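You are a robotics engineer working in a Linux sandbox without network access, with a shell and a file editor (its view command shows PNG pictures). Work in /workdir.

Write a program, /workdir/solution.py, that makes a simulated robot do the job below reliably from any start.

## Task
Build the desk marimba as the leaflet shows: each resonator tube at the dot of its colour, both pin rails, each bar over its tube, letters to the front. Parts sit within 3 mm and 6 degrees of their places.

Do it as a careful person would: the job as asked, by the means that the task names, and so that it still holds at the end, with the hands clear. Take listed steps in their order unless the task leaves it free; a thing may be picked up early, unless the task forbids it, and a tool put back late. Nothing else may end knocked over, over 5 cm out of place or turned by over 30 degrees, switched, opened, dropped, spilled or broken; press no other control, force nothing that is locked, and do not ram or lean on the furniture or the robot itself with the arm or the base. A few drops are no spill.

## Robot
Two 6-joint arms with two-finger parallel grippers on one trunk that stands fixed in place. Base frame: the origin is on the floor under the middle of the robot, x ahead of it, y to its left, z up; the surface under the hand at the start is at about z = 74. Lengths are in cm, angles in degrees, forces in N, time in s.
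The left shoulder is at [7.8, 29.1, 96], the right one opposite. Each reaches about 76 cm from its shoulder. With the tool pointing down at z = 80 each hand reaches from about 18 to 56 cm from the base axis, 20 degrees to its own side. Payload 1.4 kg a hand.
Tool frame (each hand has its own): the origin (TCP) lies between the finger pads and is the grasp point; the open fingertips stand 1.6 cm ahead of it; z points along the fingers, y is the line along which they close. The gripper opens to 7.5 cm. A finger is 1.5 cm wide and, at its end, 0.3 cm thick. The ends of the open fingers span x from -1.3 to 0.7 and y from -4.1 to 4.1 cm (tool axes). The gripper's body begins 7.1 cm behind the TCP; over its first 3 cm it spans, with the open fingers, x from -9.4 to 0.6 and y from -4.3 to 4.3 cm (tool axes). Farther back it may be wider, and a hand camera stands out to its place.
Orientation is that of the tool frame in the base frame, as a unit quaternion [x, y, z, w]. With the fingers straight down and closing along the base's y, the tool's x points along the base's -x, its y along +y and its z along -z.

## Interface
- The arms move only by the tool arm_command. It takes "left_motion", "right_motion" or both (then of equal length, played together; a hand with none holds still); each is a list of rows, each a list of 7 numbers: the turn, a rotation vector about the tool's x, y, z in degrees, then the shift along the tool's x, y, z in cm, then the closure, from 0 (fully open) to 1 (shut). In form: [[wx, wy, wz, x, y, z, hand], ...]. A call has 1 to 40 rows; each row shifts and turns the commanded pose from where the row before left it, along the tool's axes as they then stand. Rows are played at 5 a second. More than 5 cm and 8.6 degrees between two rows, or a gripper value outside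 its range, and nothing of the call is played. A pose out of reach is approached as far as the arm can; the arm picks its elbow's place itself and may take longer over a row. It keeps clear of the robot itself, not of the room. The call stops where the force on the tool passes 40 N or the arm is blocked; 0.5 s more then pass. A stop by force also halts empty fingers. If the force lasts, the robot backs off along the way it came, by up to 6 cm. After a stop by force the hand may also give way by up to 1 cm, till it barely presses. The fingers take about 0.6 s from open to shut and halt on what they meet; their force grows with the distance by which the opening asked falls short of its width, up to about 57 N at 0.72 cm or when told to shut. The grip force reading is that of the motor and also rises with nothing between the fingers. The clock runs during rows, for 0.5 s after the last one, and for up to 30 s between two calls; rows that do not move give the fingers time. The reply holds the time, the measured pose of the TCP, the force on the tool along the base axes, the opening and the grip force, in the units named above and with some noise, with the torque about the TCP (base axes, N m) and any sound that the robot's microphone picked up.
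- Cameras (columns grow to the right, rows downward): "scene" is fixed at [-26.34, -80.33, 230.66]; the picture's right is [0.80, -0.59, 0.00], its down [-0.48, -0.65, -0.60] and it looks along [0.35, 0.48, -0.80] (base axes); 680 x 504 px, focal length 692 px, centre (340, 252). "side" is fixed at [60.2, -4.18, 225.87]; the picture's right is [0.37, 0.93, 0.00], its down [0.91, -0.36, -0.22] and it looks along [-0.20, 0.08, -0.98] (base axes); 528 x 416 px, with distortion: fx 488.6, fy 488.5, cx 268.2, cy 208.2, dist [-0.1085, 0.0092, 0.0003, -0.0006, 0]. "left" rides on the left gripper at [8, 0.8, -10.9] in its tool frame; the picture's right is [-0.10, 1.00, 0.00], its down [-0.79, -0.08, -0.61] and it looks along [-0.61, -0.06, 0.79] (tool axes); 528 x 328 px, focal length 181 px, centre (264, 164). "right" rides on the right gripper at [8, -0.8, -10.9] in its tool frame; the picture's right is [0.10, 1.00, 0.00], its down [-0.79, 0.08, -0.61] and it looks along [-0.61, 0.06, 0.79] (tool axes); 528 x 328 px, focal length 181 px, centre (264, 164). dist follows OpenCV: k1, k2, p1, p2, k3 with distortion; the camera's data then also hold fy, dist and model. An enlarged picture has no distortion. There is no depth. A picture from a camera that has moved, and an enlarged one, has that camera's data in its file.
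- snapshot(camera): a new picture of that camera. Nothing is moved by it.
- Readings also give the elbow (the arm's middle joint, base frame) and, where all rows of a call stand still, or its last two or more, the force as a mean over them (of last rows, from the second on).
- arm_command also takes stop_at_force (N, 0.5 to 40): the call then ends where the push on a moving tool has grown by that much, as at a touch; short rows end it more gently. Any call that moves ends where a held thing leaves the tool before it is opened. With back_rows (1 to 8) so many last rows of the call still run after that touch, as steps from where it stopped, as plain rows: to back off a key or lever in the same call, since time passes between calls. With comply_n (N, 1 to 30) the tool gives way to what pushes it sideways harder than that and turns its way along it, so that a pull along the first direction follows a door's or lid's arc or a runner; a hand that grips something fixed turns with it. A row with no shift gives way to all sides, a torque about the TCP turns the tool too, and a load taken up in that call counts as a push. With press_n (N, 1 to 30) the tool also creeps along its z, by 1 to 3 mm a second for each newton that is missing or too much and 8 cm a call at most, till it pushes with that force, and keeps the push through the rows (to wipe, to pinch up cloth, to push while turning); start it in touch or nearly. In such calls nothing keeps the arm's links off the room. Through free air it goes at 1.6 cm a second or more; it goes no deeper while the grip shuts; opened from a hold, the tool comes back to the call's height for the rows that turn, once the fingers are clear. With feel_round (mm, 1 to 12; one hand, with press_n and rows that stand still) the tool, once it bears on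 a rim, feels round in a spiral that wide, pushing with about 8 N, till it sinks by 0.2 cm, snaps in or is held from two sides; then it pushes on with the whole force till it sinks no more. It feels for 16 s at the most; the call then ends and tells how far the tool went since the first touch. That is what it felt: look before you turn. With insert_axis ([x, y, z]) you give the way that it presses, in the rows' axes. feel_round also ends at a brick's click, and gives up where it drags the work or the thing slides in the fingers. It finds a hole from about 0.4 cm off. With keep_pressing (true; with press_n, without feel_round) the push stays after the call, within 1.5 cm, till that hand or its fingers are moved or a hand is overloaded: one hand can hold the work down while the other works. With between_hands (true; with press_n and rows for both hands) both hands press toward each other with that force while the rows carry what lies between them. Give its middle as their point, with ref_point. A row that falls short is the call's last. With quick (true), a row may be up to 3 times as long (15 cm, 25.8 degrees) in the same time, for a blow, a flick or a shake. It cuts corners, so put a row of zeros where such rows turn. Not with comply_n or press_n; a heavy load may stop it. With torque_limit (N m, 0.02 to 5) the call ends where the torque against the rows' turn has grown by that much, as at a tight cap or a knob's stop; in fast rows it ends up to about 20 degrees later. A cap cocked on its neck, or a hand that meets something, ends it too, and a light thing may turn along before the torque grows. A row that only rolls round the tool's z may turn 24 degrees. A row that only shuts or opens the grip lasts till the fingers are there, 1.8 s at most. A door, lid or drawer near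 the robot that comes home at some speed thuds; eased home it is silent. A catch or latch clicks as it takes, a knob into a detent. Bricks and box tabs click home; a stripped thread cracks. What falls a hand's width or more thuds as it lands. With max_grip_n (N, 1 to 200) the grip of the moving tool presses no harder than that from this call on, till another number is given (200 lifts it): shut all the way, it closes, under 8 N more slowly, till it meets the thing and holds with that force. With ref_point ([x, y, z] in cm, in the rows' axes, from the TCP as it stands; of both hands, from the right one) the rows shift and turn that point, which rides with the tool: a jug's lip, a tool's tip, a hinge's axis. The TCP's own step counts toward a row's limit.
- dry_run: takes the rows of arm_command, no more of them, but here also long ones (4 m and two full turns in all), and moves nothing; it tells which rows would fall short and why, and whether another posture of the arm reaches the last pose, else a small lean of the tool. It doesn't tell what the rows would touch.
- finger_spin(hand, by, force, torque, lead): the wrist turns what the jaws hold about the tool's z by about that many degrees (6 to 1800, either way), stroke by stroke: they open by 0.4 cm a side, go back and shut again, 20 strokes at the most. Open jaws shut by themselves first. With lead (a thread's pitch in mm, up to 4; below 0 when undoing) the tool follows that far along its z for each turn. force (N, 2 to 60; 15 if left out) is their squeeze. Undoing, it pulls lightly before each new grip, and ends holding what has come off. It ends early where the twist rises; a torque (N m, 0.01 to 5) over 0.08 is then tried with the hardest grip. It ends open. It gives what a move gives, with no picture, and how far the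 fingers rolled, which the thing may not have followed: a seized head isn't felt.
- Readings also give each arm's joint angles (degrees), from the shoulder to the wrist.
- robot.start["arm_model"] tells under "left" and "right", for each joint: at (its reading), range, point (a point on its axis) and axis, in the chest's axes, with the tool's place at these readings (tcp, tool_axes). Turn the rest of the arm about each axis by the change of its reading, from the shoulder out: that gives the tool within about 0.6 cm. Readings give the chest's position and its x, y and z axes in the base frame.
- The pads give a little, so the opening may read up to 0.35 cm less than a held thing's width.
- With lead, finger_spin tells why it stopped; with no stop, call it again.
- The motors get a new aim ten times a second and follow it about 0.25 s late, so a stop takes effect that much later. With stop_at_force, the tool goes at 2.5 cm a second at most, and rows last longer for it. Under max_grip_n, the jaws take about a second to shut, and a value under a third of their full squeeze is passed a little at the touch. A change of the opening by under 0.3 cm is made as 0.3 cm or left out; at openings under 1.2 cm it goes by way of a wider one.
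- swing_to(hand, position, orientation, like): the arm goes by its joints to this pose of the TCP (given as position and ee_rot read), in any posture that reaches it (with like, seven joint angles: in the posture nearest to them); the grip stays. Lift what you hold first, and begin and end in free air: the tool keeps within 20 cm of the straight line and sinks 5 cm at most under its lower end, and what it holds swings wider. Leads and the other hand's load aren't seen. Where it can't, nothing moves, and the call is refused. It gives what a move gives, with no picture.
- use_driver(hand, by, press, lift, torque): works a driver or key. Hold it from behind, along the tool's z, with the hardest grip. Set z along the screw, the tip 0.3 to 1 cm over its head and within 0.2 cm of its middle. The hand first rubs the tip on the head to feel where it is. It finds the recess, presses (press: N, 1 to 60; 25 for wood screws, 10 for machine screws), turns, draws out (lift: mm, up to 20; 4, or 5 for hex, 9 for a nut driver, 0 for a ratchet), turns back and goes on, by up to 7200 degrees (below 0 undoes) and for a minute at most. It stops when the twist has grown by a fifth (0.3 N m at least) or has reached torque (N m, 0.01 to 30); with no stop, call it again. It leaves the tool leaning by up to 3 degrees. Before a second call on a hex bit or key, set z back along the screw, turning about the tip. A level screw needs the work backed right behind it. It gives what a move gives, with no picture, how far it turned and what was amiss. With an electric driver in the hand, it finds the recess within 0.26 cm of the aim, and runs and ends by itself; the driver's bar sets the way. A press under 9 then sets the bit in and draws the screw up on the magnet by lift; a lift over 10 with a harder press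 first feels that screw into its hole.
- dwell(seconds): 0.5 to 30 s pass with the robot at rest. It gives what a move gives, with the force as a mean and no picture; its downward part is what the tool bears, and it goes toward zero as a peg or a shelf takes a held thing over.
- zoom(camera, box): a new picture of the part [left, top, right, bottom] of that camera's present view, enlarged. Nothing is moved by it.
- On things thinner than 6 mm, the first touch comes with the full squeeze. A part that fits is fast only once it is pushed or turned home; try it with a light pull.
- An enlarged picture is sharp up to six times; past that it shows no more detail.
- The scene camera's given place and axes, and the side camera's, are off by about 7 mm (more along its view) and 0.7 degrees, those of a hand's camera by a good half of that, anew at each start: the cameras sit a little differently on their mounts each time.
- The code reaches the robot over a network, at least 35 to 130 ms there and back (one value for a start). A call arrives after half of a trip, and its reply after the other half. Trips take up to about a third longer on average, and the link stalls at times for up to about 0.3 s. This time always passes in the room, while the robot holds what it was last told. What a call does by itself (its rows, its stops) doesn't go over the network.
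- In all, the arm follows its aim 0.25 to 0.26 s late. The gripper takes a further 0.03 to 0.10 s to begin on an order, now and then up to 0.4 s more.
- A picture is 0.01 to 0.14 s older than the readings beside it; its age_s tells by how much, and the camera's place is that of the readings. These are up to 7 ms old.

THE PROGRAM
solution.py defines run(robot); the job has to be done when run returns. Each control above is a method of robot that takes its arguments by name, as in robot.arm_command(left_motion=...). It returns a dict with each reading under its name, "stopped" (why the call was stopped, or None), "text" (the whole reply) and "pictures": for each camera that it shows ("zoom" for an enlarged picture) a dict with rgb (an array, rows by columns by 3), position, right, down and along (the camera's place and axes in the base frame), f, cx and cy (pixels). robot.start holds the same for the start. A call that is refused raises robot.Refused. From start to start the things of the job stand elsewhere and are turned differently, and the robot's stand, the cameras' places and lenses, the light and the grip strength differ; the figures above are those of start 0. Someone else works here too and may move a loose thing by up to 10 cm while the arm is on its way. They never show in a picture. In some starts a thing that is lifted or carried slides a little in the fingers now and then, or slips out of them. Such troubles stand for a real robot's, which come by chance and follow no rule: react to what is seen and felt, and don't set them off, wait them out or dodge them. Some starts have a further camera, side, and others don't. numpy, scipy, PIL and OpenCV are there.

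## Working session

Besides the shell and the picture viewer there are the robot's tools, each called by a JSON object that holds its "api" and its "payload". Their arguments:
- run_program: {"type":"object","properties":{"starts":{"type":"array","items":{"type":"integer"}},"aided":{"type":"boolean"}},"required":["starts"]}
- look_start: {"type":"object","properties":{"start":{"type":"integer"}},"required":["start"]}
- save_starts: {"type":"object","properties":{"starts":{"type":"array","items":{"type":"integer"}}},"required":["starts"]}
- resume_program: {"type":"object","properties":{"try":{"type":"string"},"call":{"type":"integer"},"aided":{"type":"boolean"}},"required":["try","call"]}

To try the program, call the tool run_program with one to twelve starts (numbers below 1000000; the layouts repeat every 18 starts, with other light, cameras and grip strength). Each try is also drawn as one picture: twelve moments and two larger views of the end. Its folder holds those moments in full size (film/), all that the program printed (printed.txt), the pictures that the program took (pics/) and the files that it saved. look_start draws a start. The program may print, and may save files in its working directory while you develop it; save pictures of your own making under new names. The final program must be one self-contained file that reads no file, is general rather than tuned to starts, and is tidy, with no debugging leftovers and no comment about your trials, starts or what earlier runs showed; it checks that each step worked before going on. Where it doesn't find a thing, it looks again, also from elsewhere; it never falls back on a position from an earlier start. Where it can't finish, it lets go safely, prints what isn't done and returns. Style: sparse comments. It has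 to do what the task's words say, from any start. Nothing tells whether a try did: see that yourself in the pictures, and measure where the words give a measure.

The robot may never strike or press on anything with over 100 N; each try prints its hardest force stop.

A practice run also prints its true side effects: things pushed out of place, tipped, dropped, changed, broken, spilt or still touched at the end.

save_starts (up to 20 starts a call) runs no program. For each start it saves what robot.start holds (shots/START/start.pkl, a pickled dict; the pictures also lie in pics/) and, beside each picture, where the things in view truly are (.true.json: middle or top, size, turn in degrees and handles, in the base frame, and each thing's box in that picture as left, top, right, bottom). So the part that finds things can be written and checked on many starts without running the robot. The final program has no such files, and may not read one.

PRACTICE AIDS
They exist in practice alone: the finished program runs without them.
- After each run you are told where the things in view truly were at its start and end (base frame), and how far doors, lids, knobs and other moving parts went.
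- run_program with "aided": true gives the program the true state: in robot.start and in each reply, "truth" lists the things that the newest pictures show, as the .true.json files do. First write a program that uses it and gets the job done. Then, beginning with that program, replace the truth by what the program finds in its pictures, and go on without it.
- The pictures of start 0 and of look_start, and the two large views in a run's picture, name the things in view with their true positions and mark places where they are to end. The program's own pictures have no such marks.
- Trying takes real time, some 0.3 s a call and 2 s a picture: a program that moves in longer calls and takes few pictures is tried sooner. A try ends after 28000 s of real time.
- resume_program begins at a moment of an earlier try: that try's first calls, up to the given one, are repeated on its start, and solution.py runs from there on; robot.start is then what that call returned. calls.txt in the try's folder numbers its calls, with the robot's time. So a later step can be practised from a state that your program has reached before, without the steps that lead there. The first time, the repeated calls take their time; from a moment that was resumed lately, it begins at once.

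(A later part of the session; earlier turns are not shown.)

```bash
cd /workdir && cat src/c_vision.py
```

```text
# ---------------------------------------------------------------- seeing


def cast(solid, origin, rays):
    """Depth at which each ray meets the solid, inf where it misses."""
    o = origin - (solid.x, solid.y, 0)
    rays = np.where(np.abs(rays) < 1e-9, 1e-9, rays)
    a, b = (solid.low - o[2]) / rays[:, 2], (solid.high - o[2]) / rays[:, 2]
    near, far = np.minimum(a, b), np.maximum(a, b)
    if solid.round:
        radius, growth = solid.half[0] - solid.taper * (o[2] - solid.low), -solid.taper * rays[:, 2]
        square, middle = (rays[:, :2] ** 2).sum(1) - growth ** 2, radius * growth - rays[:, :2] @ o[:2]
        root = np.sqrt(np.maximum(middle ** 2 - square * (o[:2] @ o[:2] - radius ** 2), 0))
        near = np.maximum(near, (middle - root) / square)
        far = np.minimum(far, np.where(square > 0, (middle + root) / square, np.inf))
    else:
        for i in (0, 1):
            a, b = (-solid.half[i] - o[i]) / rays[:, i], (solid.half[i] - o[i]) / rays[:, i]
            near, far = np.maximum(near, np.minimum(a, b)), np.minimum(far, np.maximum(a, b))
    hit = (near < far) & (near > 0)
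    in_hole = np.zeros(len(rays), bool)
    for x, y, radius in solid.holes:
        enters = norm(o[:2] + near[:, None] * rays[:, :2] - (x, y)) < radius
        leaves = norm(o[:2] + far[:, None] * rays[:, :2] - (x, y)) < radius
        hit &= ~(enters & leaves)
        in_hole |= enters
    return np.where(hit, near, np.inf), in_hole


def trace(bodies, eye, rays):
    """Depth, material and running number of the solid that each ray meets first."""
    depth, material, owner = np.full(len(rays), np.inf), np.full(len(rays), GREY), np.full(len(rays), -1)
    numbers = itertools.count()
    for solids, pose in bodies:
        origin, local = apply(inverse(pose), eye), rays @ pose[:3, :3]
        directions = unit(local)
        for solid, number in zip(solids, numbers):
            middle = (solid.x, solid.y, (solid.low + solid.high) / 2) - origin
            size = solid.half[0] ** 2 + solid.half[1] ** 2 + (solid.high - solid.low) ** 2 / 4
            near = np.flatnonzero((directions @ middle) ** 2 > middle @ middle - size)
            if len(near):
                d, in_hole = cast(solid, origin, local[near])
                first = d < depth[near]
                near, in_hole = near[first], in_hole[first]
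                depth[near] = d[first]
                material[near] = np.where(in_hole, solid.lining, solid.material)
                owner[near] = np.where(in_hole, -1, number)
    return depth, material, owner


def outline(solid, eye, step=0.25):
    """Middles and directions of short pieces of the solid's edges, as seen from the eye."""
    points, pieces = [], []

    def line(a, b):
        a, b = np.array(a, float), np.array(b, float)
        count = 1 + int(norm(b - a) / step)
        points.append(a + np.outer((np.arange(count) + 0.5) / count, b - a))
        pieces.append(np.tile((b - a) / count, (count, 1)))

    def circle(x, y, z, radius):
        rim = ring(x, y, z, radius, max(14, int(2 * np.pi * radius / step)))
        points.append(rim)
        pieces.append((rim - (x, y, z))[:, [1, 0, 2]] * (-1, 1, 0) * 2 * np.pi / len(rim))

    levels = (solid.high, solid.low) if solid.high - solid.low > 0.1 else (solid.high,)
    if solid.round:
        radius = {z: solid.half[0] - solid.taper * (z - solid.low) for z in (solid.low, solid.high, eye[2])}
        for z in levels:
            circle(0, 0, z, radius[z])
        to_eye = eye[:2] - (solid.x, solid.y)
        if norm(to_eye) > abs(radius[eye[2]]):
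            for side in (-1, 1):
                a = np.radians(heading(to_eye)) + side * np.arccos(radius[eye[2]] / norm(to_eye))
                line(*[(radius[z] * np.cos(a), radius[z] * np.sin(a), z) for z in (solid.low, solid.high)])
    else:
        corners = np.array([(-1, -1), (1, -1), (1, 1), (-1, 1)]) * solid.half
        for a, b in zip(corners, np.roll(corners, 1, 0)):
            line((*a, solid.low), (*a, solid.high))
            for z in levels:
                line((*a, z), (*b, z))
    for (x, y, radius), z in itertools.product(solid.holes, levels):
        circle(x, y, z, radius)
    return np.vstack(points) + (solid.x, solid.y, 0), np.vstack(pieces)


def shade(rgb):
    """Red share, blue share and log brightness of white-balanced colours."""
    rgb = rgb + 0.03
    total = rgb.sum(-1)
    return np.stack([rgb[..., 0] / total, rgb[..., 2] / total, np.log(total / 3)], -1)


def likeness(shades, material):
    off = (shades - SHADES[material, :3]) / SHADES[material, 3:]
    return np.square(np.square(1 / (1 + np.einsum("...i,...i", off, off) / 6)))


def material_shares(rgb):
    shades = shade(rgb)
    like = np.stack([likeness(shades, m) for m in range(len(SHADES))])
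    return like / (like.sum(0) + 1e-4)


class View:
    """One picture, with the camera's pose in the base frame."""

    def __init__(self, picture, pose, white, hidden=()):
        self.rgb = picture["rgb"].astype(np.float32) / np.asarray(white, np.float32)
        self.f, self.centre = picture["f"], np.array([picture["cx"], picture["cy"]])
        self.size = np.array(self.rgb.shape[1::-1])
        self.pose = pose
        self.free = np.ones(self.rgb.shape[:2], np.uint8)
        for corners in hidden:
            hull = cv2.convexHull(np.clip(self.project(corners), -1e4, 1e4).astype(np.int32))
            cv2.fillConvexPoly(self.free, hull, 0)
        self.free[[0, 1, -2, -1]] = 0
        self.free[:, [0, 1, -2, -1]] = 0
        self._shares = None

    def project(self, points):
        q = (points - self.pose[:3, 3]) @ self.pose[:3, :3]
        return self.centre + self.f * q[..., :2] / np.maximum(q[..., 2:], 0.05)

    def rays(self, pixels):
        flat = (pixels - self.centre) / self.f
        return np.c_[flat, np.ones(len(flat))] @ self.pose[:3, :3].T

    def at_height(self, pixels, z):
        rays = self.rays(pixels)
        depth = (z - self.pose[2, 3]) / np.minimum(rays[:, 2], -1e-3)
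        return self.pose[:3, 3] + rays * depth[:, None]

    def cells(self, pixels):
        cell = np.clip(pixels, 0, self.size - 1).astype(int)
        return cell[..., 1], cell[..., 0]

    def sees(self, pixels):
        return self.free[self.cells(pixels)] > 0

    def colours(self, pixels):
        pixels = (pixels - 0.5).astype(np.float32)
        return cv2.remap(self.rgb, pixels[..., 0], pixels[..., 1], cv2.INTER_LINEAR,
                         borderMode=cv2.BORDER_REPLICATE)

    @property
    def shares(self):
        """For each material, how likely each pixel shows it."""
        if self._shares is None:
            self._shares = material_shares(cv2.GaussianBlur(self.rgb, (0, 0), 0.7))
        return self._shares


Edges = namedtuple("Edges", "points normals inner outer clean body")


def visible_edges(view, bodies, others):
    """Points on the bodies' edges that part two materials; clean ones have no other edge close by.

    Bodies and others are lists of (solids, pose); others only hide or back the edges.
    """
    eye = view.pose[:3, 3]
    outlines = [(outline(solid, apply(inverse(pose), eye)), pose) for solids, pose in bodies for solid in solids]
    points = np.vstack([apply(pose, middles) for (middles, _), pose in outlines])
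    pieces = np.vstack([directions @ pose[:3, :3].T for (_, directions), pose in outlines])
    owners = np.repeat(np.arange(len(outlines)), [len(middles) for (middles, _), _ in outlines])
    pixels = view.project(points)
    strokes = 100 * (view.project(points + 0.01 * pieces) - pixels)
    keep = np.diff(np.cumsum(norm(strokes) * view.sees(pixels)) // 3.5, prepend=0) > 0
    points, pixels, owners = points[keep], pixels[keep], owners[keep]
    normals = unit(strokes[keep])[:, ::-1] * (1, -1)
    rays = view.rays(np.vstack([pixels + s * normals for s in (-2.0, -0.3, 0.3, 2.0)]))
    depth, material, owner = (table.reshape(4, -1) for table in trace([*bodies, *others], eye, rays))
    flip = owner[1] != owners
    normals[flip] *= -1
    for table in (depth, material, owner):
        table[:, flip] = table[::-1, flip]
    own_depth = (points - eye) @ view.pose[:3, 2]
    keep = ((owner[1] == owners) & CONTRAST[material[0], material[3]] & CONTRAST[material[1], material[2]]
            & (depth[1] > own_depth - 0.6) & (depth[2] > own_depth - 0.3)
            & view.sees(pixels - 4 * normals) & view.sees(pixels + 4 * normals))
    clean = (material[0] == material[1]) & (material[2] == material[3])
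    body = np.repeat(np.arange(len(bodies)), [len(solids) for solids, _ in bodies])[owners]
    return Edges(*(column[keep] for column in (points, normals, material[0], material[3], clean, body)))


def match_edges(view, edges, reach):
    """Offset along each normal, in pixels, of the matching edge, and how sure the match is."""
    pixels, normals = view.project(edges.points), edges.normals
    steps = np.arange(-reach - 3, reach + 4.0)
    line = pixels[:, None] + steps[:, None] * normals[:, None]
    along = (normals[:, ::-1] * (1, -1))[:, None]
    rgb = (view.colours(line - along) + view.colours(line) + view.colours(line + along)) / 3
    shades = shade(rgb)
    own, other = likeness(shades, edges.inner[:, None]), likeness(shades, edges.outer[:, None])
    inside = own / (own + other + 0.003)
    outside = (other + 0.001) / (own + other + 0.003)
    slope = norm(rgb[:, 2:] - rgb[:, :-2])
    contrast = slope / (norm(rgb[:, 2:] + rgb[:, :-2]) / 2 + 0.1)
    left, mid, right = slope[:, 1:-3], slope[:, 2:-2], slope[:, 3:-1]
    seen = view.sees(line)
    typical = np.maximum(inside[:, 1:-5], inside[:, :-6]) * np.maximum(outside[:, 5:-1], outside[:, 6:])
    # Sheen and exposure change a colour, but hardly the way in which it differs from its neighbour.
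    expected = unit((SHADES[edges.inner] - SHADES[edges.outer])[:, None, :3] / SHADES[0, 3:])
    agreement = (unit((shades[:, 1:-5] - shades[:, 5:-1]) / SHADES[0, 3:]) * expected).sum(-1)
    sure = (np.maximum(typical, 0.3 * np.maximum(agreement, 0) ** 4) * np.tanh(contrast[:, 2:-2] / 0.2)
            * ((mid >= left) & (mid > right) & seen[:, :-6] & seen[:, 6:]))
    best = np.argmax(sure * np.exp(-0.7 * (steps[3:-3] / reach) ** 2), 1)
    at = np.arange(len(best)), best
    fine = 0.5 * (right[at] - left[at]) / np.maximum(2 * mid[at] - left[at] - right[at], 1e-6)
    return steps[3:-3][best] + np.clip(fine, -0.5, 0.5), sure[at]


def edge_terms(pose, view, edges, local, target, sure, reach, tighten):
    """Per edge point: how it moves with the pose, its error, its weight, whether it is in place, its body."""
    points, blur = apply(pose, local), np.where(edges.clean, 0, 1.2)
    error = ((target - view.project(points)) * edges.normals).sum(1)
    q = (points - view.pose[:3, 3]) @ view.pose[:3, :3]
    pull = np.c_[edges.normals, -(edges.normals * q[:, :2]).sum(1) / q[:, 2]] * (view.f / q[:, 2:])
    pull = pull @ view.pose[:3, :3].T
    spread = np.hypot(max(0.6, tighten * reach), blur)
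    weight = sure / (1 + (error / spread) ** 2) ** 1.5 / (1 + spread ** 2 + 2 * blur)
    close = (sure > 0) & (np.abs(error) < np.hypot(np.maximum(1.0, 0.07 * view.f / q[:, 2]), blur))
    return np.c_[np.radians(np.cross(points - pose[:3, 3], pull)), pull], error, weight, close, edges.body


def hues_agree(matches):
    """Whether most of the kit's colours that should show inside the edges do show there."""
    chroma = np.zeros((len(SHADES), 2))
    for view, edges, *_ in matches:
        inside = view.rgb[view.cells(view.project(edges.points) - 2 * edges.normals)]
        np.add.at(chroma, edges.inner, shade(inside)[:, :2] - 1 / 3)
    shown = np.flatnonzero(norm(chroma[:len(COLOURS)]) > 0.3)
    hues = (chroma[shown] @ unit(SHADES[:len(COLOURS), :2] - 1 / 3).T).argmax(1)
    return (hues == shown).sum() >= 0.6 * len(shown)


Fit = namedtuple("Fit", "pose quality count score spread hues_agree")


def fit(views, bodies, pose, loose, others, search):
    """Refines the pose of joined bodies, each given as (solids, place, play), by their edges.

    loose gives the doubt in the starting pose about (degrees) and along (cm) its own axes.
    Quality is the share of the expected edges that was found in place, and is low as well
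    if those are missing that fix the body in some one direction. Score is the number found
    less the number missing, and spread the pose's covariance.
    """
    start = pose
    axes = np.kron(np.eye(2), pose[:3, :3]) / loose
    weight = axes @ axes.T
    for span in [s for s in (search, search, search / 2, search / 4) if s > 0.2] + [0.2, 0.15]:
        placed, matches = [(solids, pose @ at) for solids, at, _ in bodies], []
        for view in views:
            edges = visible_edges(view, placed, others)
            if len(edges.points):
                scale = view.f / np.median((edges.points - view.pose[:3, 3]) @ view.pose[:3, 2])
                reach = int(np.clip(span * scale, 3, 45))
                offset, sure = match_edges(view, edges, reach)
                target = view.project(edges.points) + offset[:, None] * edges.normals
                matches.append((view, edges, apply(inverse(pose), edges.points), target, sure * (sure > 0.12), reach))
        if sum(np.count_nonzero(match[4]) for match in matches) < 8:
            return Fit(pose, 0.0, 0, 0, None, False)
        for tighten in (0.6, 0.4, 0.25, 0.15, 0.15):
            drift = np.r_[turn_of(pose[:3, :3] @ start[:3, :3].T), pose[:3, 3] - start[:3, 3]]
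            terms = map(np.concatenate, zip(*(edge_terms(pose, *match, tighten) for match in matches)))
            rows, errors, weights, close, owners = terms
            lhs, rhs = weight.copy(), -weight @ drift
            for owner in np.unique(owners):
                own = owners == owner
                weighted = rows[own].T * weights[own]
                give = np.eye(6) + weighted @ rows[own] * (bodies[owner][2] * np.array([4, 4, 4, 1, 1, 0.5])) ** 2
                weighted = np.linalg.solve(give, weighted)
                lhs, rhs = lhs + weighted @ rows[own], rhs + weighted @ errors[own]
            change = np.linalg.solve(lhs, rhs)
            pose = rigid(turn(change[:3]) @ pose[:3, :3], pose[:3, 3] + change[3:])
    pulls = unit(rows[:, 3:])
    shares = np.linalg.solve(pulls.T @ pulls + 2 * np.eye(3), pulls[close].T @ pulls[close] + np.eye(3))
    quality = min(close.mean(), 1.4 * np.linalg.eigvals(shares).real.min())
    return Fit(pose, quality, len(close), 2 * close.sum() - len(close), np.linalg.inv(lhs), hues_agree(matches))


def probes(solids, rest):
    """Points on top of a resting body, by material, and points just beside it."""
    corners = apply(rest, corners_of(solids))
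    low, high = corners.min(0) - 1.5, corners.max(0) + 1.5
    xs, ys = np.arange(low[0], high[0], 0.2), np.arange(low[1], high[1], 0.2)
    eye = 2000 * UP
    rays = unit(grid(xs, ys, [0]) - eye)
    depth, material, _ = trace([(solids, rest)], eye, rays)
    plain = np.isin(material, (GREY, METAL))
    points = eye + rays * np.where(plain, np.median(depth[~plain]), depth)[:, None]
    away = cv2.distanceTransform(plain.reshape(len(xs), -1).astype(np.uint8), cv2.DIST_L2, 3).ravel()
    rng = np.random.default_rng(0)
    groups = {m: rng.permutation(points[material == m])[:int(2 * np.sqrt((material == m).sum()))]
              for m in np.unique(material) if m not in (GREY, METAL, BORE, BRASS)}
    return groups, rng.permutation(points[(away > 3) & (away < 6)])[:40]


def candidates(view, solids, rest, key, sweep, allowed, most=3):
    """Likely poses of a body that lies as in rest, but anywhere and turned by up to sweep."""
    groups, beside = probes(solids, rest)
    if key not in groups:
        return []
    anchor = groups[key][np.argmin(norm(groups[key] - groups[key].mean(0)))]
    seeds = view.at_height(np.argwhere((view.shares[key] > 0.4) & (view.free > 0))[:, ::-1] + 0.5, anchor[2])
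    seeds = seeds[allowed(seeds)]
    for cell in (0.3, 0.5, 0.8, 1.2, 2.0):
        seeds = seeds[np.unique(np.round(seeds[:, :2] / cell), axis=0, return_index=True)[1]]
        if len(seeds) * max(sweep, 10) < 1.2e5:
            break
    if not len(seeds):
        return []
    own = view.shares[list(groups)].sum(0)
    tests = [(points, view.shares[m], np.sqrt(len(points))) for m, points in groups.items()]
    tests.append((beside, 1 - own, 5.0))
    yaws = np.arange(0, max(sweep, 0.1), np.degrees(0.5 / norm(beside - anchor).max()))
    scores = np.zeros((len(yaws), len(seeds)))
    for score, yaw in zip(scores, yaws):
        rot = turn(0, 0, yaw)
        for points, share, weight in tests:
            cells = view.cells(view.project(seeds[:, None] + (points - anchor) @ rot.T))
            score += weight * np.log(np.where(view.free[cells], share[cells], 0.3).mean(1) + 0.05)
    scores = np.exp(scores / sum(t[2] for t in tests))
    poses = []
    for flat in np.argsort(-scores, axis=None)[:3000]:
        i, j = np.unravel_index(flat, scores.shape)
        if scores[i, j] < 0.35 or len(poses) == most:
            break
        rot = turn(0, 0, yaws[i])
        pose = rigid(rot, seeds[j] - rot @ anchor) @ rest
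        if all(norm(pose[:3, 3] - p[:3, 3]) > 2.5 for p in poses):
            poses.append(pose)
    return poses
```

```bash
cd /workdir && cat src/d_kinematics.py src/e_arm.py
```

```text
# ---------------------------------------------------------------- the arms' geometry

HANDS = ("left", "right")
SIDE = {"left": 1, "right": -1}
UPPER_ARM, FOREARM, WRIST_LINK, ELBOW_STRAIGHT = 26.4, 25.23, 7.4, 13.77
WRIST = np.array([-4.4, 0, -16.63])
CAMERA_BLOCK = np.array([8.8, 0, -12.3])
ARM_BASE = {hand: np.array([6.0, 30.0 * SIDE[hand], 96.0]) for hand in HANDS}
DOWNWARD = np.diag([-1.0, 1.0, -1.0])
FULL_GAP = 7.5


def pointing(yaw, tilt=0.0, roll=0.0):
    """Tool axes with the fingers down, tipped away from the hand's camera by tilt."""
    return Rotation.from_euler("ZXY", [yaw, roll, -tilt], degrees=True).as_matrix() @ DOWNWARD


def joint_angles(hand, poses):
    """Swing, shoulder, elbow, wrist pitch, wrist yaw and roll for tool poses (..., 4, 4)."""
    x, y, z = (poses[..., :3, i] for i in range(3))
    wrist = poses[..., :3, 3] + poses[..., :3, :3] @ WRIST - ARM_BASE[hand]
    out = unit(wrist * (1, 1, 0))
    pitch = np.arctan2((z * out).sum(-1), z[..., 2]) % (2 * np.pi)
    r = (wrist * out).sum(-1) - 2.0 - WRIST_LINK * np.sin(pitch)
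    h = wrist[..., 2] - WRIST_LINK * np.cos(pitch)
    cosine = (r * r + h * h - UPPER_ARM ** 2 - FOREARM ** 2) / (2 * UPPER_ARM * FOREARM)
    bend = np.arccos(np.clip(cosine, -1, 1))
    shoulder = np.arctan2(r, h) - np.arctan2(FOREARM * np.sin(bend), UPPER_ARM + FOREARM * np.cos(bend))
    elbow = bend + np.radians(ELBOW_STRAIGHT)
    hinge = -np.cos(pitch)[..., None] * out + np.sin(pitch)[..., None] * UP
    return np.degrees(np.stack([
        np.arctan2(out[..., 1], out[..., 0]), shoulder, elbow - np.maximum(cosine - 1, 0),
        pitch - shoulder - elbow, np.arcsin(np.clip((z * np.cross(UP, out)).sum(-1), -1, 1)),
        np.arctan2((hinge * y).sum(-1), -(hinge * x).sum(-1))], -1))


def reach_margin(hand, poses):
    """Degrees that the tightest joint has left, or their like in stretch; below zero is out of reach."""
    q = joint_angles(hand, poses)
    joints = np.minimum(q - (-120, -40, 0, -88, -70, -118), (120, 118, 168, 88, 70, 118) - q).min(-1)
    slack = (UPPER_ARM + FOREARM) * (1 - np.cos(np.radians(q[..., 2] - ELBOW_STRAIGHT) / 2)) - 0.6
    camera = poses[..., :2, 3] + poses[..., :2, :3] @ CAMERA_BLOCK
    return np.minimum(joints, 5 * np.minimum(slack, norm(camera - ARM_BASE[hand][:2]) - 9))


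def within_reach(hand, pose, margin=2):
    """The pose, moved toward or away from the arm's base as little as is needed to reach it."""
    out = unit((pose[:3, 3] - ARM_BASE[hand]) * (1, 1, 0))
    shifts = np.arange(-25, 15, 0.25)
    poses = np.array([shifted(pose, s * out) for s in shifts])
    return poses[np.argmax(np.minimum(reach_margin(hand, poses), margin) - 0.01 * np.abs(shifts))]


def run_up(hand, pose):
    """A pose just above, from which every joint turns past its friction on the way down."""
    nudged = np.array([pose @ rigid(turn(step[:3]), step[3:]) for step in 0.01 * np.eye(6)])
    slopes = (joint_angles(hand, nudged) - joint_angles(hand, pose)) / 0.01
    step = np.linalg.lstsq(slopes.T, (-0.35, -1.2, -1.8, 3.0, 0.8, 0.8), rcond=None)[0].clip(-2.5, 2.5)
    return pose @ rigid(turn(step[:3]), step[3:])


def crossing(hand, start, end):
    """Poses along a straight way on which the wrist turns within its range."""
    angles = []
    for pose in (start, end):
        yaw, roll, tilt = Rotation.from_matrix(pose[:3, :3] @ DOWNWARD).as_euler("ZXY", degrees=True)
        angles.append(np.array([wrap(yaw - heading(pose[:3, 3] - ARM_BASE[hand])), -tilt, roll]))
    count = 2 + int(max(norm(end[:3, 3] - start[:3, 3]) / 3, norm(angles[1] - angles[0]) / 6))
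    return [within_reach(hand, rigid(pointing(yaw + heading(at - ARM_BASE[hand]), tilt, roll), at))
            for at, (yaw, tilt, roll) in zip(np.linspace(start[:3, 3], end[:3, 3], count),
                                             np.linspace(*angles, count))]


def finger(side, gap, faces=(0, 1)):
    """Points on a finger's inner (0) and outer (1) face, in the tool frame."""
    levels = (-7.0, -5.5, -4.0, -2.0, 0.0, 1.5)
    points = []
    for z in (1.5, 1.0, 0.5, *range(0, -8, -1)):
        back = np.interp(z, levels, (-9.5, -8.4, -5.2, -3.2, -1.9, -1.2))
        thickness = np.interp(z, levels, (2.3, 2.3, 1.6, 0.9, 0.6, 0.3))
        points.append(grid(np.linspace(back, 0.65, 5), [side * (gap / 2 + f * thickness) for f in faces], [z]))
    return np.vstack(points)


def gripper(gap):
    """Points on the outside of the hand, in the tool frame."""
    return np.vstack([finger(-1, gap, [1]), finger(1, gap, [1]),
                      grid(np.linspace(-9.4, 0.6, 4), np.linspace(-4.3, 4.3, 4), [-7.1]),
                      grid((-9.4, 0.6), (-4.3, 4.3), [-9]), ring(-4.4, 0, -14, 5, 6),
                      CAMERA_BLOCK + grid((-1.4, 1.4), (-2, 2), (-1.4, 1.4)), [(4, 0, -11)]])


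# ---------------------------------------------------------------- driving an arm

# Parts of a hand camera's field: left, top, right, bottom.
WHOLE, MIDDLE, FINGERTIPS = (0, 0, 1, 1), (0.17, 0, 0.83, 0.66), (0.32, 0.28, 0.68, 0.64)
HALVES = (0, 0, 0.54, 0.54), (0.46, 0, 1, 0.54)


class Setback(Exception):
    """A step did not work out."""


class Arm:
    """One arm and its camera. Poses are true ones: the readings' tilt and height errors are learnt."""

    def __init__(self, robot, hand):
        self.robot, self.hand = robot, hand
        self.note(robot.start)
        picture = robot.start["pictures"].get(hand) or self.picture(WHOLE)
        self.size = picture["rgb"].shape[1::-1]
        axes = Rotation.from_matrix(np.transpose([picture[k] for k in ("right", "down", "along")]))
        self.mount = inverse(self.reading) @ rigid(axes.as_matrix(), picture["position"])
        self.white = np.percentile(picture["rgb"], 85, axis=(0, 1))
        self.home = rigid(pointing(0), (26, 38 * SIDE[hand], 98))
        self.opening, self.held, self.grip = FULL_GAP, None, None
        self.postures, self.errors, self.weights = np.zeros((0, 6)), np.zeros((0, 3)), np.zeros((0, 3))

    def note(self, reply):
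        rot = Rotation.from_quat(reply[f"{self.hand}_ee_rot"]).as_matrix()
        self.reading = rigid(rot, reply[f"{self.hand}_position"])
        self.gap = reply[f"{self.hand}_finger_gap"]
        self.force = np.array(reply[f"{self.hand}_ft_force"])

    def kinship(self, postures):
        return 1 + np.exp(-0.5 * (norm(postures[..., None, :] - self.postures) / 70) ** 2)

    def corrected(self, poses, sign=1):
        """True poses for readings or, with sign -1, the readings that give true poses."""
        q = joint_angles(self.hand, poses)
        error = sign * self.kinship(q) @ self.weights
        tilt = Rotation.from_rotvec(q[..., :1] * UP, degrees=True).apply(error * (1, 1, 0))
        poses = poses.copy()
        poses[..., :3, :3] = Rotation.from_rotvec(tilt, degrees=True).as_matrix() @ poses[..., :3, :3]
        poses[..., 2, 3] += error[..., 2]
        return poses

    def learn(self, change):
        """Takes in that the hand is truly tilted about x and y, and higher, by so much more."""
        q = joint_angles(self.hand, self.reading)
        error = self.kinship(q) @ self.weights + turn(0, 0, -q[0]) @ change
        apart = norm(self.postures - q) > 8
        self.postures, self.errors = np.vstack([self.postures[apart], q]), np.vstack([self.errors[apart], error])
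        noise = np.diag(np.r_[np.full(apart.sum(), 0.02), 1e-5])
        self.weights = np.linalg.solve(self.kinship(self.postures) + noise, self.errors)

    @property
    def pose(self):
        return self.corrected(self.reading)

    def play(self, steps, rest=1, **options):
        closure = 1 - self.opening / FULL_GAP
        steps = np.diff(np.cumsum([np.zeros(6), *steps, *np.zeros((rest, 6))], 0).round(2), axis=0)
        rows = [[*step, float(closure)] for step in steps.round(2).tolist()]
        for first in range(0, len(rows), 40):
            reply = self.robot.arm_command(**{f"{self.hand}_motion": rows[first:first + 40]}, **options)
            self.note(reply)
            if self.held:
                self.held.pose = self.pose @ self.grip
                if self.gap < 0.6 * self.held.width:
                    part, self.held = self.held, None
                    raise Setback(f"the {part.name} slipped out")
            if reply["stopped"]:
                raise Setback(f"the {self.hand} arm was stopped: {reply['stopped']}")

    def follow(self, poses, pace=3.2):
        steps, last = [], self.reading
        for pose in poses:
            start, aim = last, self.corrected(pose, -1)
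            whole = inverse(start) @ aim
            count = 1 + int(max(norm(whole[:3, 3]), norm(turn_of(whole)) / 2.5) / pace)
            for i in range(count):
                reached = blend(start, aim, (i + 1) / count)
                step, last = inverse(last) @ reached, reached
                steps.append([*turn_of(step), *step[:3, 3]])
        self.play(steps)

    def settle(self, target, points, within, rounds=3):
        """Comes down to the target, always the same way so that friction acts alike, till the points are there."""
        start = run_up(self.hand, target)
        for _ in range(rounds):
            self.follow([start, start, target], 0.7)
            off = apply(self.pose, points) - apply(target, points)
            if norm(off * (1, 1, 0.4)).max() < within:
                break

    def above(self, pose, level):
        """The pose, raised until the hand and what it holds are over the level."""
        points = gripper(self.gap)
        if self.held:
            points = np.vstack([points, apply(self.grip, self.held.shell)])
        return raised(pose, max(0, level - apply(pose, points)[:, 2].min()))

    def travel(self, target, level):
        """Goes up to the level and across, to as near over the target as the arm reaches."""
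        start, end = self.above(self.pose, level), within_reach(self.hand, self.above(target, level))
        rise = [within_reach(self.hand, raised(self.pose, h)) for h in np.arange(3, start[2, 3] - self.pose[2, 3], 3)]
        self.follow(rise + crossing(self.hand, start, end))
        log("travel", self.hand, show(end), "off", self.pose[:3, 3] - end[:3, 3], joint_angles(self.hand, self.reading).round())  #dbg
        if norm(self.pose[:3, 3] - end[:3, 3]) > 1:
            self.follow([end])
        if norm(self.pose[:3, 3] - end[:3, 3]) > 4:
            raise Setback(f"the {self.hand} arm fell short")

    def open_to(self, gap):
        self.opening, self.held = min(gap, FULL_GAP), None
        self.play([], rest=3)

    def shut(self):
        self.opening = 0.0
        self.play([], rest=6, max_grip_n=40)

    def picture(self, crop):
        if crop == WHOLE:
            return self.robot.snapshot(camera=self.hand)["pictures"][self.hand]
        corners = [round(share * side) for share, side in zip(crop, 2 * self.size)]
        return self.robot.zoom(camera=self.hand, box=corners)["pictures"]["zoom"]

    def look(self, *crops):
        """Views of the given parts of the camera's field."""
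        tool = self.pose
        pad = grid((-0.15, 0.15), (-0.1, 0.1), (0.2,))
        hidden = [(finger(side, self.gap)[:, None] + pad).reshape(-1, 3) for side in (-1, 1)]
        hidden = [apply(tool, points) for points in hidden + [grid((-9.4, 1.5), (-4.8, 4.8), (-6.5, -12))]]
        return [View(self.picture(crop), tool @ self.mount, self.white, hidden) for crop in crops]

    def calibrate(self):
        """Finds the camera's white from the table and its place on the hand from the fingertips."""
        whites, brightest = [], 0
        for tilt in (30, 15, -12, 0):
            self.travel(rigid(pointing(0, tilt), self.home[:3, 3] + (tilt / 4, 0, 0)), TABLE + 18)
            view = self.look(WHOLE)[0]
            pixels = view.project(grid(np.arange(26, 52.0), SIDE[self.hand] * np.arange(10, 44.0), [TABLE]))
            colours = view.rgb[view.cells(pixels[view.sees(pixels)])] * self.white
            whites.append(np.median(colours[colours.sum(1) >= np.percentile(colours.sum(1), 60)], 0))
            close = self.picture(FINGERTIPS)
            brightest = np.maximum(brightest, cv2.GaussianBlur(close["rgb"], (0, 0), 1))
        self.white = np.median(whites, 0)
        view = View({**close, "rgb": brightest}, self.mount, self.white)
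        cv2.imwrite(f"tips_{self.hand}.png", brightest[..., ::-1])  #dbg
        light = view.rgb.max(2)
        _, labels = cv2.connectedComponents((light < 0.55 * np.percentile(light, 75)).astype(np.uint8))
        lhs, rhs = np.zeros((3, 3)), np.zeros(3)
        for side, roots in zip((-1, 1), np.array_split(labels[-1], 2)):
            cells = np.argwhere(labels == np.bincount(roots[roots > 0], minlength=1).argmax())
            top = cells[cells[:, 0] < cells[:, 0].min() + 7]
            ray = unit(view.rays(np.array([[top[:, 1].mean() + 0.5, top[:, 0].min()]]))[0])
            across = np.eye(3) - np.outer(ray, ray)
            lhs, rhs = lhs + across, rhs + across @ (0.5, side * (self.gap / 2 + 0.12), 1.5)
        place = np.linalg.lstsq(lhs, rhs, rcond=None)[0]
        log("mount", self.hand, self.gap, place - self.mount[:3, 3], self.white)  #dbg
        if norm(place - self.mount[:3, 3]) < 1.5:
            self.mount[:3, 3] = place
```

```bash
cd /workdir && cat src/f_desk.py src/g_plan.py
```

```text
# ---------------------------------------------------------------- what is where

RESTING = [0, 1, 5]
ROBOT_PLATE = box(BLACK, 0, 0, 32.8, 84.6, 0, 84.7)


def clearance(solid, points):
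    """Distance of points from a solid and from the space under it."""
    flat = np.abs(points[..., :2] - (solid.x, solid.y))
    side = norm(flat) - solid.half[0] if solid.round else norm(np.maximum(flat - solid.half, 0))
    return np.hypot(np.maximum(side, 0), np.maximum(points[..., 2] - solid.high, 0))


def off_table(pose):
    """Tilt about x and y, and height over the table."""
    return np.r_[np.degrees(np.cross(UP, pose[:3, 2]))[:2], pose[2, 3] - TABLE]


def level_error(fits, pivot, doubt):
    """Tilt about the pivot and height by which things that stand on the table seem to be off it."""
    error = np.zeros(3)
    for slack in (30, 10, 3, 1, 1):
        lhs, rhs = np.diag(1 / np.square(doubt)), np.zeros(3)
        for found in fits:
            if lean(found.pose) < 15:
                x, y, _ = np.radians(found.pose[:3, 3] - pivot)
                rows = np.array([(1, 0, 0), (0, 1, 0), (y, -x, 1)])
                weight = np.linalg.inv(found.spread[np.ix_(RESTING, RESTING)] + np.diag((0.1, 0.1, 0.006)))
                off = off_table(found.pose) - rows @ error
                weight /= (1 + off @ weight @ off / (12 * slack ** 2)) ** 2
                lhs, rhs = lhs + rows.T @ weight @ rows, rhs + rows.T @ weight @ off_table(found.pose)
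        error = np.linalg.solve(lhs, rhs)
    return error


def grounded(pose, spread):
    """The likeliest pose flat on the table, unless the thing plainly lies otherwise."""
    off, doubt = off_table(pose), spread[np.ix_(RESTING, RESTING)]
    if lean(pose) > 20 or off @ np.linalg.solve(doubt + np.diag((2, 2, 0.05)), off) > 14:
        return pose
    change = -spread[:, RESTING] @ np.linalg.solve(doubt + np.diag((0.02, 0.02, 0.001)), off)
    return planar(*(pose[:2, 3] + change[3:5]), TABLE, heading(pose[:3, 0]) + change[2])


class Desk:
    """The map of the kit, kept up from the hands' pictures."""

    def __init__(self):
        self.frame = Frame()
        self.tubes, self.rails, self.bars = [*map(Tube, range(8))], [Rail(1), Rail(-1)], [*map(Bar, range(8))]
        self.parts = self.tubes + self.rails + self.bars
        self.area = None

    def known(self, but=None):
        return [b for b in [self.frame, *self.parts] if b.pose is not None and b is not but]

    @property
    def ceiling(self):
        return TABLE + 2 + (BOARD_TOP + PIN_TOP if any(r.seated for r in self.rails) else DOWEL_TOP)

    def carried_by(self, body):
        return [part for part in self.parts if part.seated and body is self.frame]

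    def move(self, body, pose):
        body.pose = pose
        for part in self.carried_by(body):
            part.pose = pose @ part.seat

    def near_seat(self, part):
        return norm((self.frame.pose @ part.seat - part.pose)[:2, 3]) < 3

    def room(self, points, but=None):
        """Free distance round points, up to 4 cm."""
        room = np.minimum(clearance(ROBOT_PLATE, points), 4)
        for body in self.known(but):
            shell = apply(body.pose, body.shell)
            low, high = shell.min(0) - 4, shell.max(0) + 4
            near = (points[..., 0] > low[0]) & (points[..., 1] > low[1]) & (points < high).all(-1)
            local = apply(inverse(body.pose), points[near])
            if lean(body.pose) < 20:
                apart = np.min([clearance(s, local) for s in body.solids if s.high - s.low > 0.1], 0)
            else:
                apart = norm(local - np.clip(local, body.low, body.high))
            room[near] = np.minimum(room[near], apart)
        return room

    def refit(self, views, body, pose, loose, search):
        carried = self.carried_by(body)
        bodies = [(body.solids, np.eye(4), 0)]
        bodies += [(part.solids, part.seat, 0 if part in self.rails else 0.7 * part.play) for part in carried]
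        others = [(other.solids, other.pose) for other in self.known(body) if other not in carried]
        found = fit(views, bodies, pose, loose, others, search)
        note_fit(views, body, [b[:2] for b in bodies], others, found)  #dbg
        return found

    def examine(self, views, body, guess, loose, search):
        """The body's fit near the guess, or None if it is not there."""
        found = self.refit(views, body, guess, loose, search)
        if body in self.rails and found.quality > 0.4:
            # The pins fit just as well a station farther on; only the ends tell.
            for step in (-PITCH, PITCH):
                for _ in STATIONS:
                    other = self.refit(views, body, found.pose @ planar(0, step, 0), loose, 0.2)
                    if other.score < found.score + 8 + 0.02 * found.count:
                        break
                    found = other
            twins = [rail for rail in self.known(body) if rail in self.rails]
            if any(norm(apply(inverse(found.pose), twin.pose[:3, 3])[::2]) < 1.2 for twin in twins):
                return None
        return found if found.quality > 0.6 and found.count >= body.least_edges and found.hues_agree else None

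    def track(self, views, body):
        """The body's fit near where it was."""
        for yaw in (0, 5, -5) if body.sweep else (0,):
            guess = turned(body.pose, turn(0, 0, yaw), views[0].pose[:3, 3])
            found = self.examine(views, body, guess, (4, 4, 5, 1.5, 1.5, 1), 1.4)
            if found:
                return found
        return None

    def detect(self, views, body, fallen=False):
        """The body's best fit anywhere in view; a fallen one may lie on its side or on the frame."""
        def on_desk(points):
            near = True if fallen or body.pose is None else norm(points - body.centre) < 15 + norm(body.high)
            return near & (points[:, 0] > 10) & (points[:, 0] < 75) & (norm(points - views[0].pose[:3, 3]) < 62)

        rests = [np.eye(4)] + (body.tumbles if fallen else [])
        heights = (0, PLATE_TOP + 0.5, BOARD_TOP + PIN_TOP - 1) if fallen else (0,)
        keys = (1, 4, 6, WOOD) if body is self.frame else (body.key,)
        guesses = [pose for rest, height, key in itertools.product(rests, heights, keys)
                   for pose in candidates(views[0], body.solids, raised(rest, TABLE + height), key, body.sweep
                                          if lean(rest) < 1 else 360, on_desk, 6 if body in self.rails else 2)]
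        for bar in [part for part in self.carried_by(body) if isinstance(part, Bar)][::3]:
            guesses += [pose @ inverse(bar.seat) for pose in candidates(
                views[0], bar.solids, planar(0, 0, TABLE + bar.seat[2, 3]), bar.key, 360, on_desk, 1)]
        loose = (15, 15, 15, 2, 2, 2) if fallen else (4, 4, 5, 2, 2, 1.5)
        fits = [self.examine(views, body, guess, loose, 0.9) for guess in guesses]
        fits = [found for found in fits if found and found.score > 0.7 * body.least_edges
                and np.trace(found.spread[3:5, 3:5]) < 1 and found.pose[2, 3] > TABLE - 3]
        return max(fits, key=lambda found: found.quality * found.count ** 0.15, default=None)

    def sits(self, views, part):
        """Whether the part is in its seat, in views that the frame was just fitted to; None if it is hidden."""
        seat = self.frame.pose @ part.seat
        found = self.refit(views, part, seat, (1, 1, 0.3, 0.05, 0.05, 0.3), 0.5)
        marks = part.feet + part.solids[0].high * UP
        off = apply(found.pose, marks) - apply(seat, marks)
        log("  sits", part.name, "%.2f/%d" % (found.quality, found.count), found.hues_agree, *off)  #dbg
        if 0 < found.count < part.least_edges:
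            return None
        return bool(found.quality > 0.55 and norm(off).max() < 0.3)

    def observe(self, arm, views, wanted=(), fallen=False):
        """Updates the wanted bodies and those near the hand, levels the arm by them, returns those seen."""
        tcp = arm.pose[:3, 3]
        near = {}
        for body in self.known(arm.held):
            shell = apply(body.pose, body.shell)
            if not body.seated and views[0].sees(views[0].project(shell)).mean() > 0.3:
                near[body] = norm(shell - tcp).min()
        reach = 20 + 0.6 * (tcp[2] - TABLE)
        bodies = [*wanted, *(body for body in sorted(near, key=near.get)[:6] if near[body] < reach)]
        bodies += [rail for rail in self.rails if rail in near and set(wanted) & set(self.rails)]
        fits = {}
        for body in sorted(dict.fromkeys(bodies), key=lambda body: body.pose is None):
            found = body.pose is not None and self.track(views, body) or self.detect(views, body)
            if not found and fallen and body in wanted and body is not self.frame:
                found = self.detect(views, body, fallen)
            if found:
                fits[body] = found
                self.move(body, found.pose)
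            else:  #dbg
                log("   missed", body.name)  #dbg
        error = level_error(fits.values(), tcp, (1.5, 1.5, 0.5) if len(arm.postures) > 2 else (4, 4, 1))
        mend = raised(turned(np.eye(4), turn(-error[0], -error[1], 0), tcp), -error[2])
        if fits:
            arm.learn(-error)
        for view in views:
            view.pose = arm.pose @ arm.mount
        if arm.held:
            arm.held.pose = arm.pose @ arm.grip
        log("  observe", arm.hand, "level", error, *(f"| {b.name} {f.quality:.2f}/{f.count} {off_table(mend @ f.pose)}" for b, f in fits.items()))  #dbg
        for body, found in fits.items():
            self.move(body, grounded(mend @ found.pose, found.spread))
        return list(fits)


# ---------------------------------------------------------------- choosing grasps

PAD = np.array([0.0, 0.0, 1.1])
EXTRA_STOP = 5.0


def grasps_of(part):
    """Tool poses on the part, and how awkward each is."""
    tilts = [-20, -10, 0, 10, 20, 27, 34] + ([-45, 45] if isinstance(part, Tube) else [])
    rolls = (-24, -12, 0, 12, 24) if isinstance(part, Rail) else (0,)
    poses, costs = [], []
    for (along, height), yaw, tilt, roll in itertools.product(
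            part.holds, (90, -90) if isinstance(part, Bar) else (90,), tilts, rolls):
        rot = pointing(yaw, tilt, roll)
        poses.append(rigid(rot, (0, along, height + 0.015 * abs(roll)) - rot @ PAD))
        costs.append(((tilt - 8) / 25) ** 2 + (along / (0.15 * part.high[1] + 2)) ** 2 + abs(roll) / 3)
    return np.array(poses), np.array(costs)


def spun(part, poses):
    """Every pose, in each of the turns that leave the part alike."""
    return np.asarray(poses)[:, None] @ np.array([planar(0, 0, 0, spin) for spin in part.spins])


def elbow_room(desk, part, tools, gap):
    """The hand's least clearance in each pose, as a multiple of how far off it may be there."""
    local = gripper(gap)
    points = (tools[:, :3, :3] @ local.T).transpose(0, 2, 1) + tools[:, None, :3, 3]
    room = np.minimum(desk.room(points, part), 3 * (points[..., 2] - TABLE))
    room = np.minimum(room, desk.area[:, 1].max() + 9 - points[..., 1])
    return (room / (0.1 + 0.06 * norm(local - PAD))).min(1)


def strain(desk, arm, part, tools, rise):
    """How hard it is for the arm to come down to each tool pose from rise above it; inf if it can't."""
    shape, tools = tools.shape[:-2], tools.reshape(-1, 4, 4)
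    cost = np.full(len(tools), np.inf)
    index = np.flatnonzero(reach_margin(arm.hand, tools) > -10)
    for chunk in np.array_split(index, 1 + len(index) // 1500) if len(index) else ():
        low = tools[chunk]
        margin = np.minimum(reach_margin(arm.hand, low), reach_margin(arm.hand, planar(0, 0, rise) @ low) + 2)
        chunk, low, margin = chunk[margin > 0], low[margin > 0], margin[margin > 0]
        room = elbow_room(desk, part, tools[chunk], part.width + 0.2)
        cost[chunk] = (6 * np.maximum(1 - margin / 15, 0) ** 2 + 7 * np.maximum(1 - room / 3, 0) ** 2
                       + np.where(room > 0.3, 0, np.where(room > 0, 15, np.inf))
                       + (norm(joint_angles(arm.hand, low)[:, 4:]) / 130) ** 2)
    return cost.reshape(shape)


def stops_for(desk, part):
    """Free places among the kit where the part can be put down to be taken anew, and their costs."""
    low, high = desk.area.min(0), desk.area.max(0)
    spots = [p for p in grid(np.arange(22, high[0], 3.5), np.arange(low[1], high[1], 6), [TABLE])
             if cv2.pointPolygonTest(desk.area, tuple(p[:2]), True) > 1]
    poses = np.array([planar(*spot, yaw) for spot in spots for yaw in range(0, max(part.sweep, 1), 30)])
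    base = part.shell[part.shell[:, 2] == 0]
    points = (poses[:, :3, :3] @ base.T).transpose(0, 2, 1) + poses[:, None, :3, 3]
    room = np.minimum(desk.room(points, part), (high + 3 - points[..., :2]).min(-1)).min(1)
    cost = 4 * (1 - room / 4) ** 2 + norm(poses[:, :2, 3] - (desk.frame.pose[:2, 3] - (18, 0))) / 25
    free = np.flatnonzero((room > 0.9) & (poses[:, 0, 3] < desk.frame.pose[0, 3]))
    best = free[np.argsort(cost[free])[:60 if len(part.spins) > 1 else 160]]
    return poses[best], cost[best] + EXTRA_STOP


class Route:
    """The cheapest way of a part to its seat, by either hand and with up to two stops on the table."""

    def __init__(self, desk, arms, part):
        self.desk, self.arms, self.part = desk, arms, part
        self.grasps, self.awkward = grasps_of(part)
        self.to_seat = self.strains([raised(desk.frame.pose @ part.seat, 0.4)], part.entry + 2)[:, 0].min(1) + self.awkward

    def strains(self, poses, rise):
        """By arm, pose, spin and grasp."""
        tools = spun(self.part, poses)[:, :, None] @ self.grasps
        return np.array([strain(self.desk, arm, self.part, tools, rise) for arm in self.arms])

    @cached_property
    def stops(self):
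        """The stops, the cost from each on, and by arm and grasp the cost by way of the best stop."""
        poses, cost = stops_for(self.desk, self.part)
        if not len(poses):
            return poses, cost, np.full_like(self.to_seat, np.inf)
        there, rest = self.strains(poses, 3).min(2), self.to_seat
        for _ in range(2):
            onward = cost + (there + (self.awkward + rest)[:, None]).min((0, 2))
            by_stop = (there + onward[:, None]).min(1)
            rest = np.minimum(self.to_seat, by_stop)
        return poses, onward, by_stop

    def first_grasp(self, failed):
        """The arm, the part's pose in the spin that suits it, and the grasp; failed ones are shunned."""
        poses = spun(self.part, [self.part.pose])[0]
        here = self.strains([self.part.pose], 3)[:, 0] + self.awkward
        for arm, tool in failed:
            unlike = norm((poses[:, None] @ self.grasps - tool) @ np.r_[CAMERA_BLOCK, 1])
            here[self.arms.index(arm)] += 4 * np.exp(-(unlike / 4) ** 2)
        total = here + self.to_seat[:, None]
        if total.min() > here.min() + self.to_seat.min() + EXTRA_STOP:
            total = np.minimum(total, here + self.stops[2][:, None])
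        if not np.isfinite(total.min()):
            raise Setback(f"no way to take the {self.part.name} to its place")
        arm, spin, grasp = np.unravel_index(total.argmin(), total.shape)
        log("plan", self.part.name, HANDS[arm], show(poses[spin] @ self.grasps[grasp]), "total %.1f here %.1f seat %.1f" % (total.min(), here[arm, spin, grasp], self.to_seat[arm, grasp]))  #dbg
        return self.arms[arm], poses[spin], self.grasps[grasp]

    def destination(self, arm, may_seat):
        """Where the arm best takes the part as it now holds it, if anywhere, and whether that is the seat."""
        part, grasp = self.part, inverse(arm.grip)
        seats = spun(part, [self.desk.frame.pose @ part.seat])[0]
        like = norm((self.grasps - grasp) @ np.r_[CAMERA_BLOCK, 1]) + norm((self.grasps - grasp)[:, :3, 3])
        direct = strain(self.desk, arm, part, planar(0, 0, 0.6) @ seats @ grasp, part.entry + 1)
        direct += self.awkward[like.argmin()] - 2 if may_seat else np.inf
        log("destination direct %.1f best %.1f" % (direct.min(), self.to_seat.min()))  #dbg
        if direct.min() > self.to_seat.min() + EXTRA_STOP and len(self.stops[0]):
            stops = spun(part, self.stops[0])
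            cost = strain(self.desk, arm, part, stops @ grasp, 3) + np.minimum(self.stops[1], 99)[:, None]
            if cost.min() < direct.min():
                return stops[np.unravel_index(cost.argmin(), cost.shape)], False
        return (seats[direct.argmin()], True) if np.isfinite(direct.min()) else (None, False)
```

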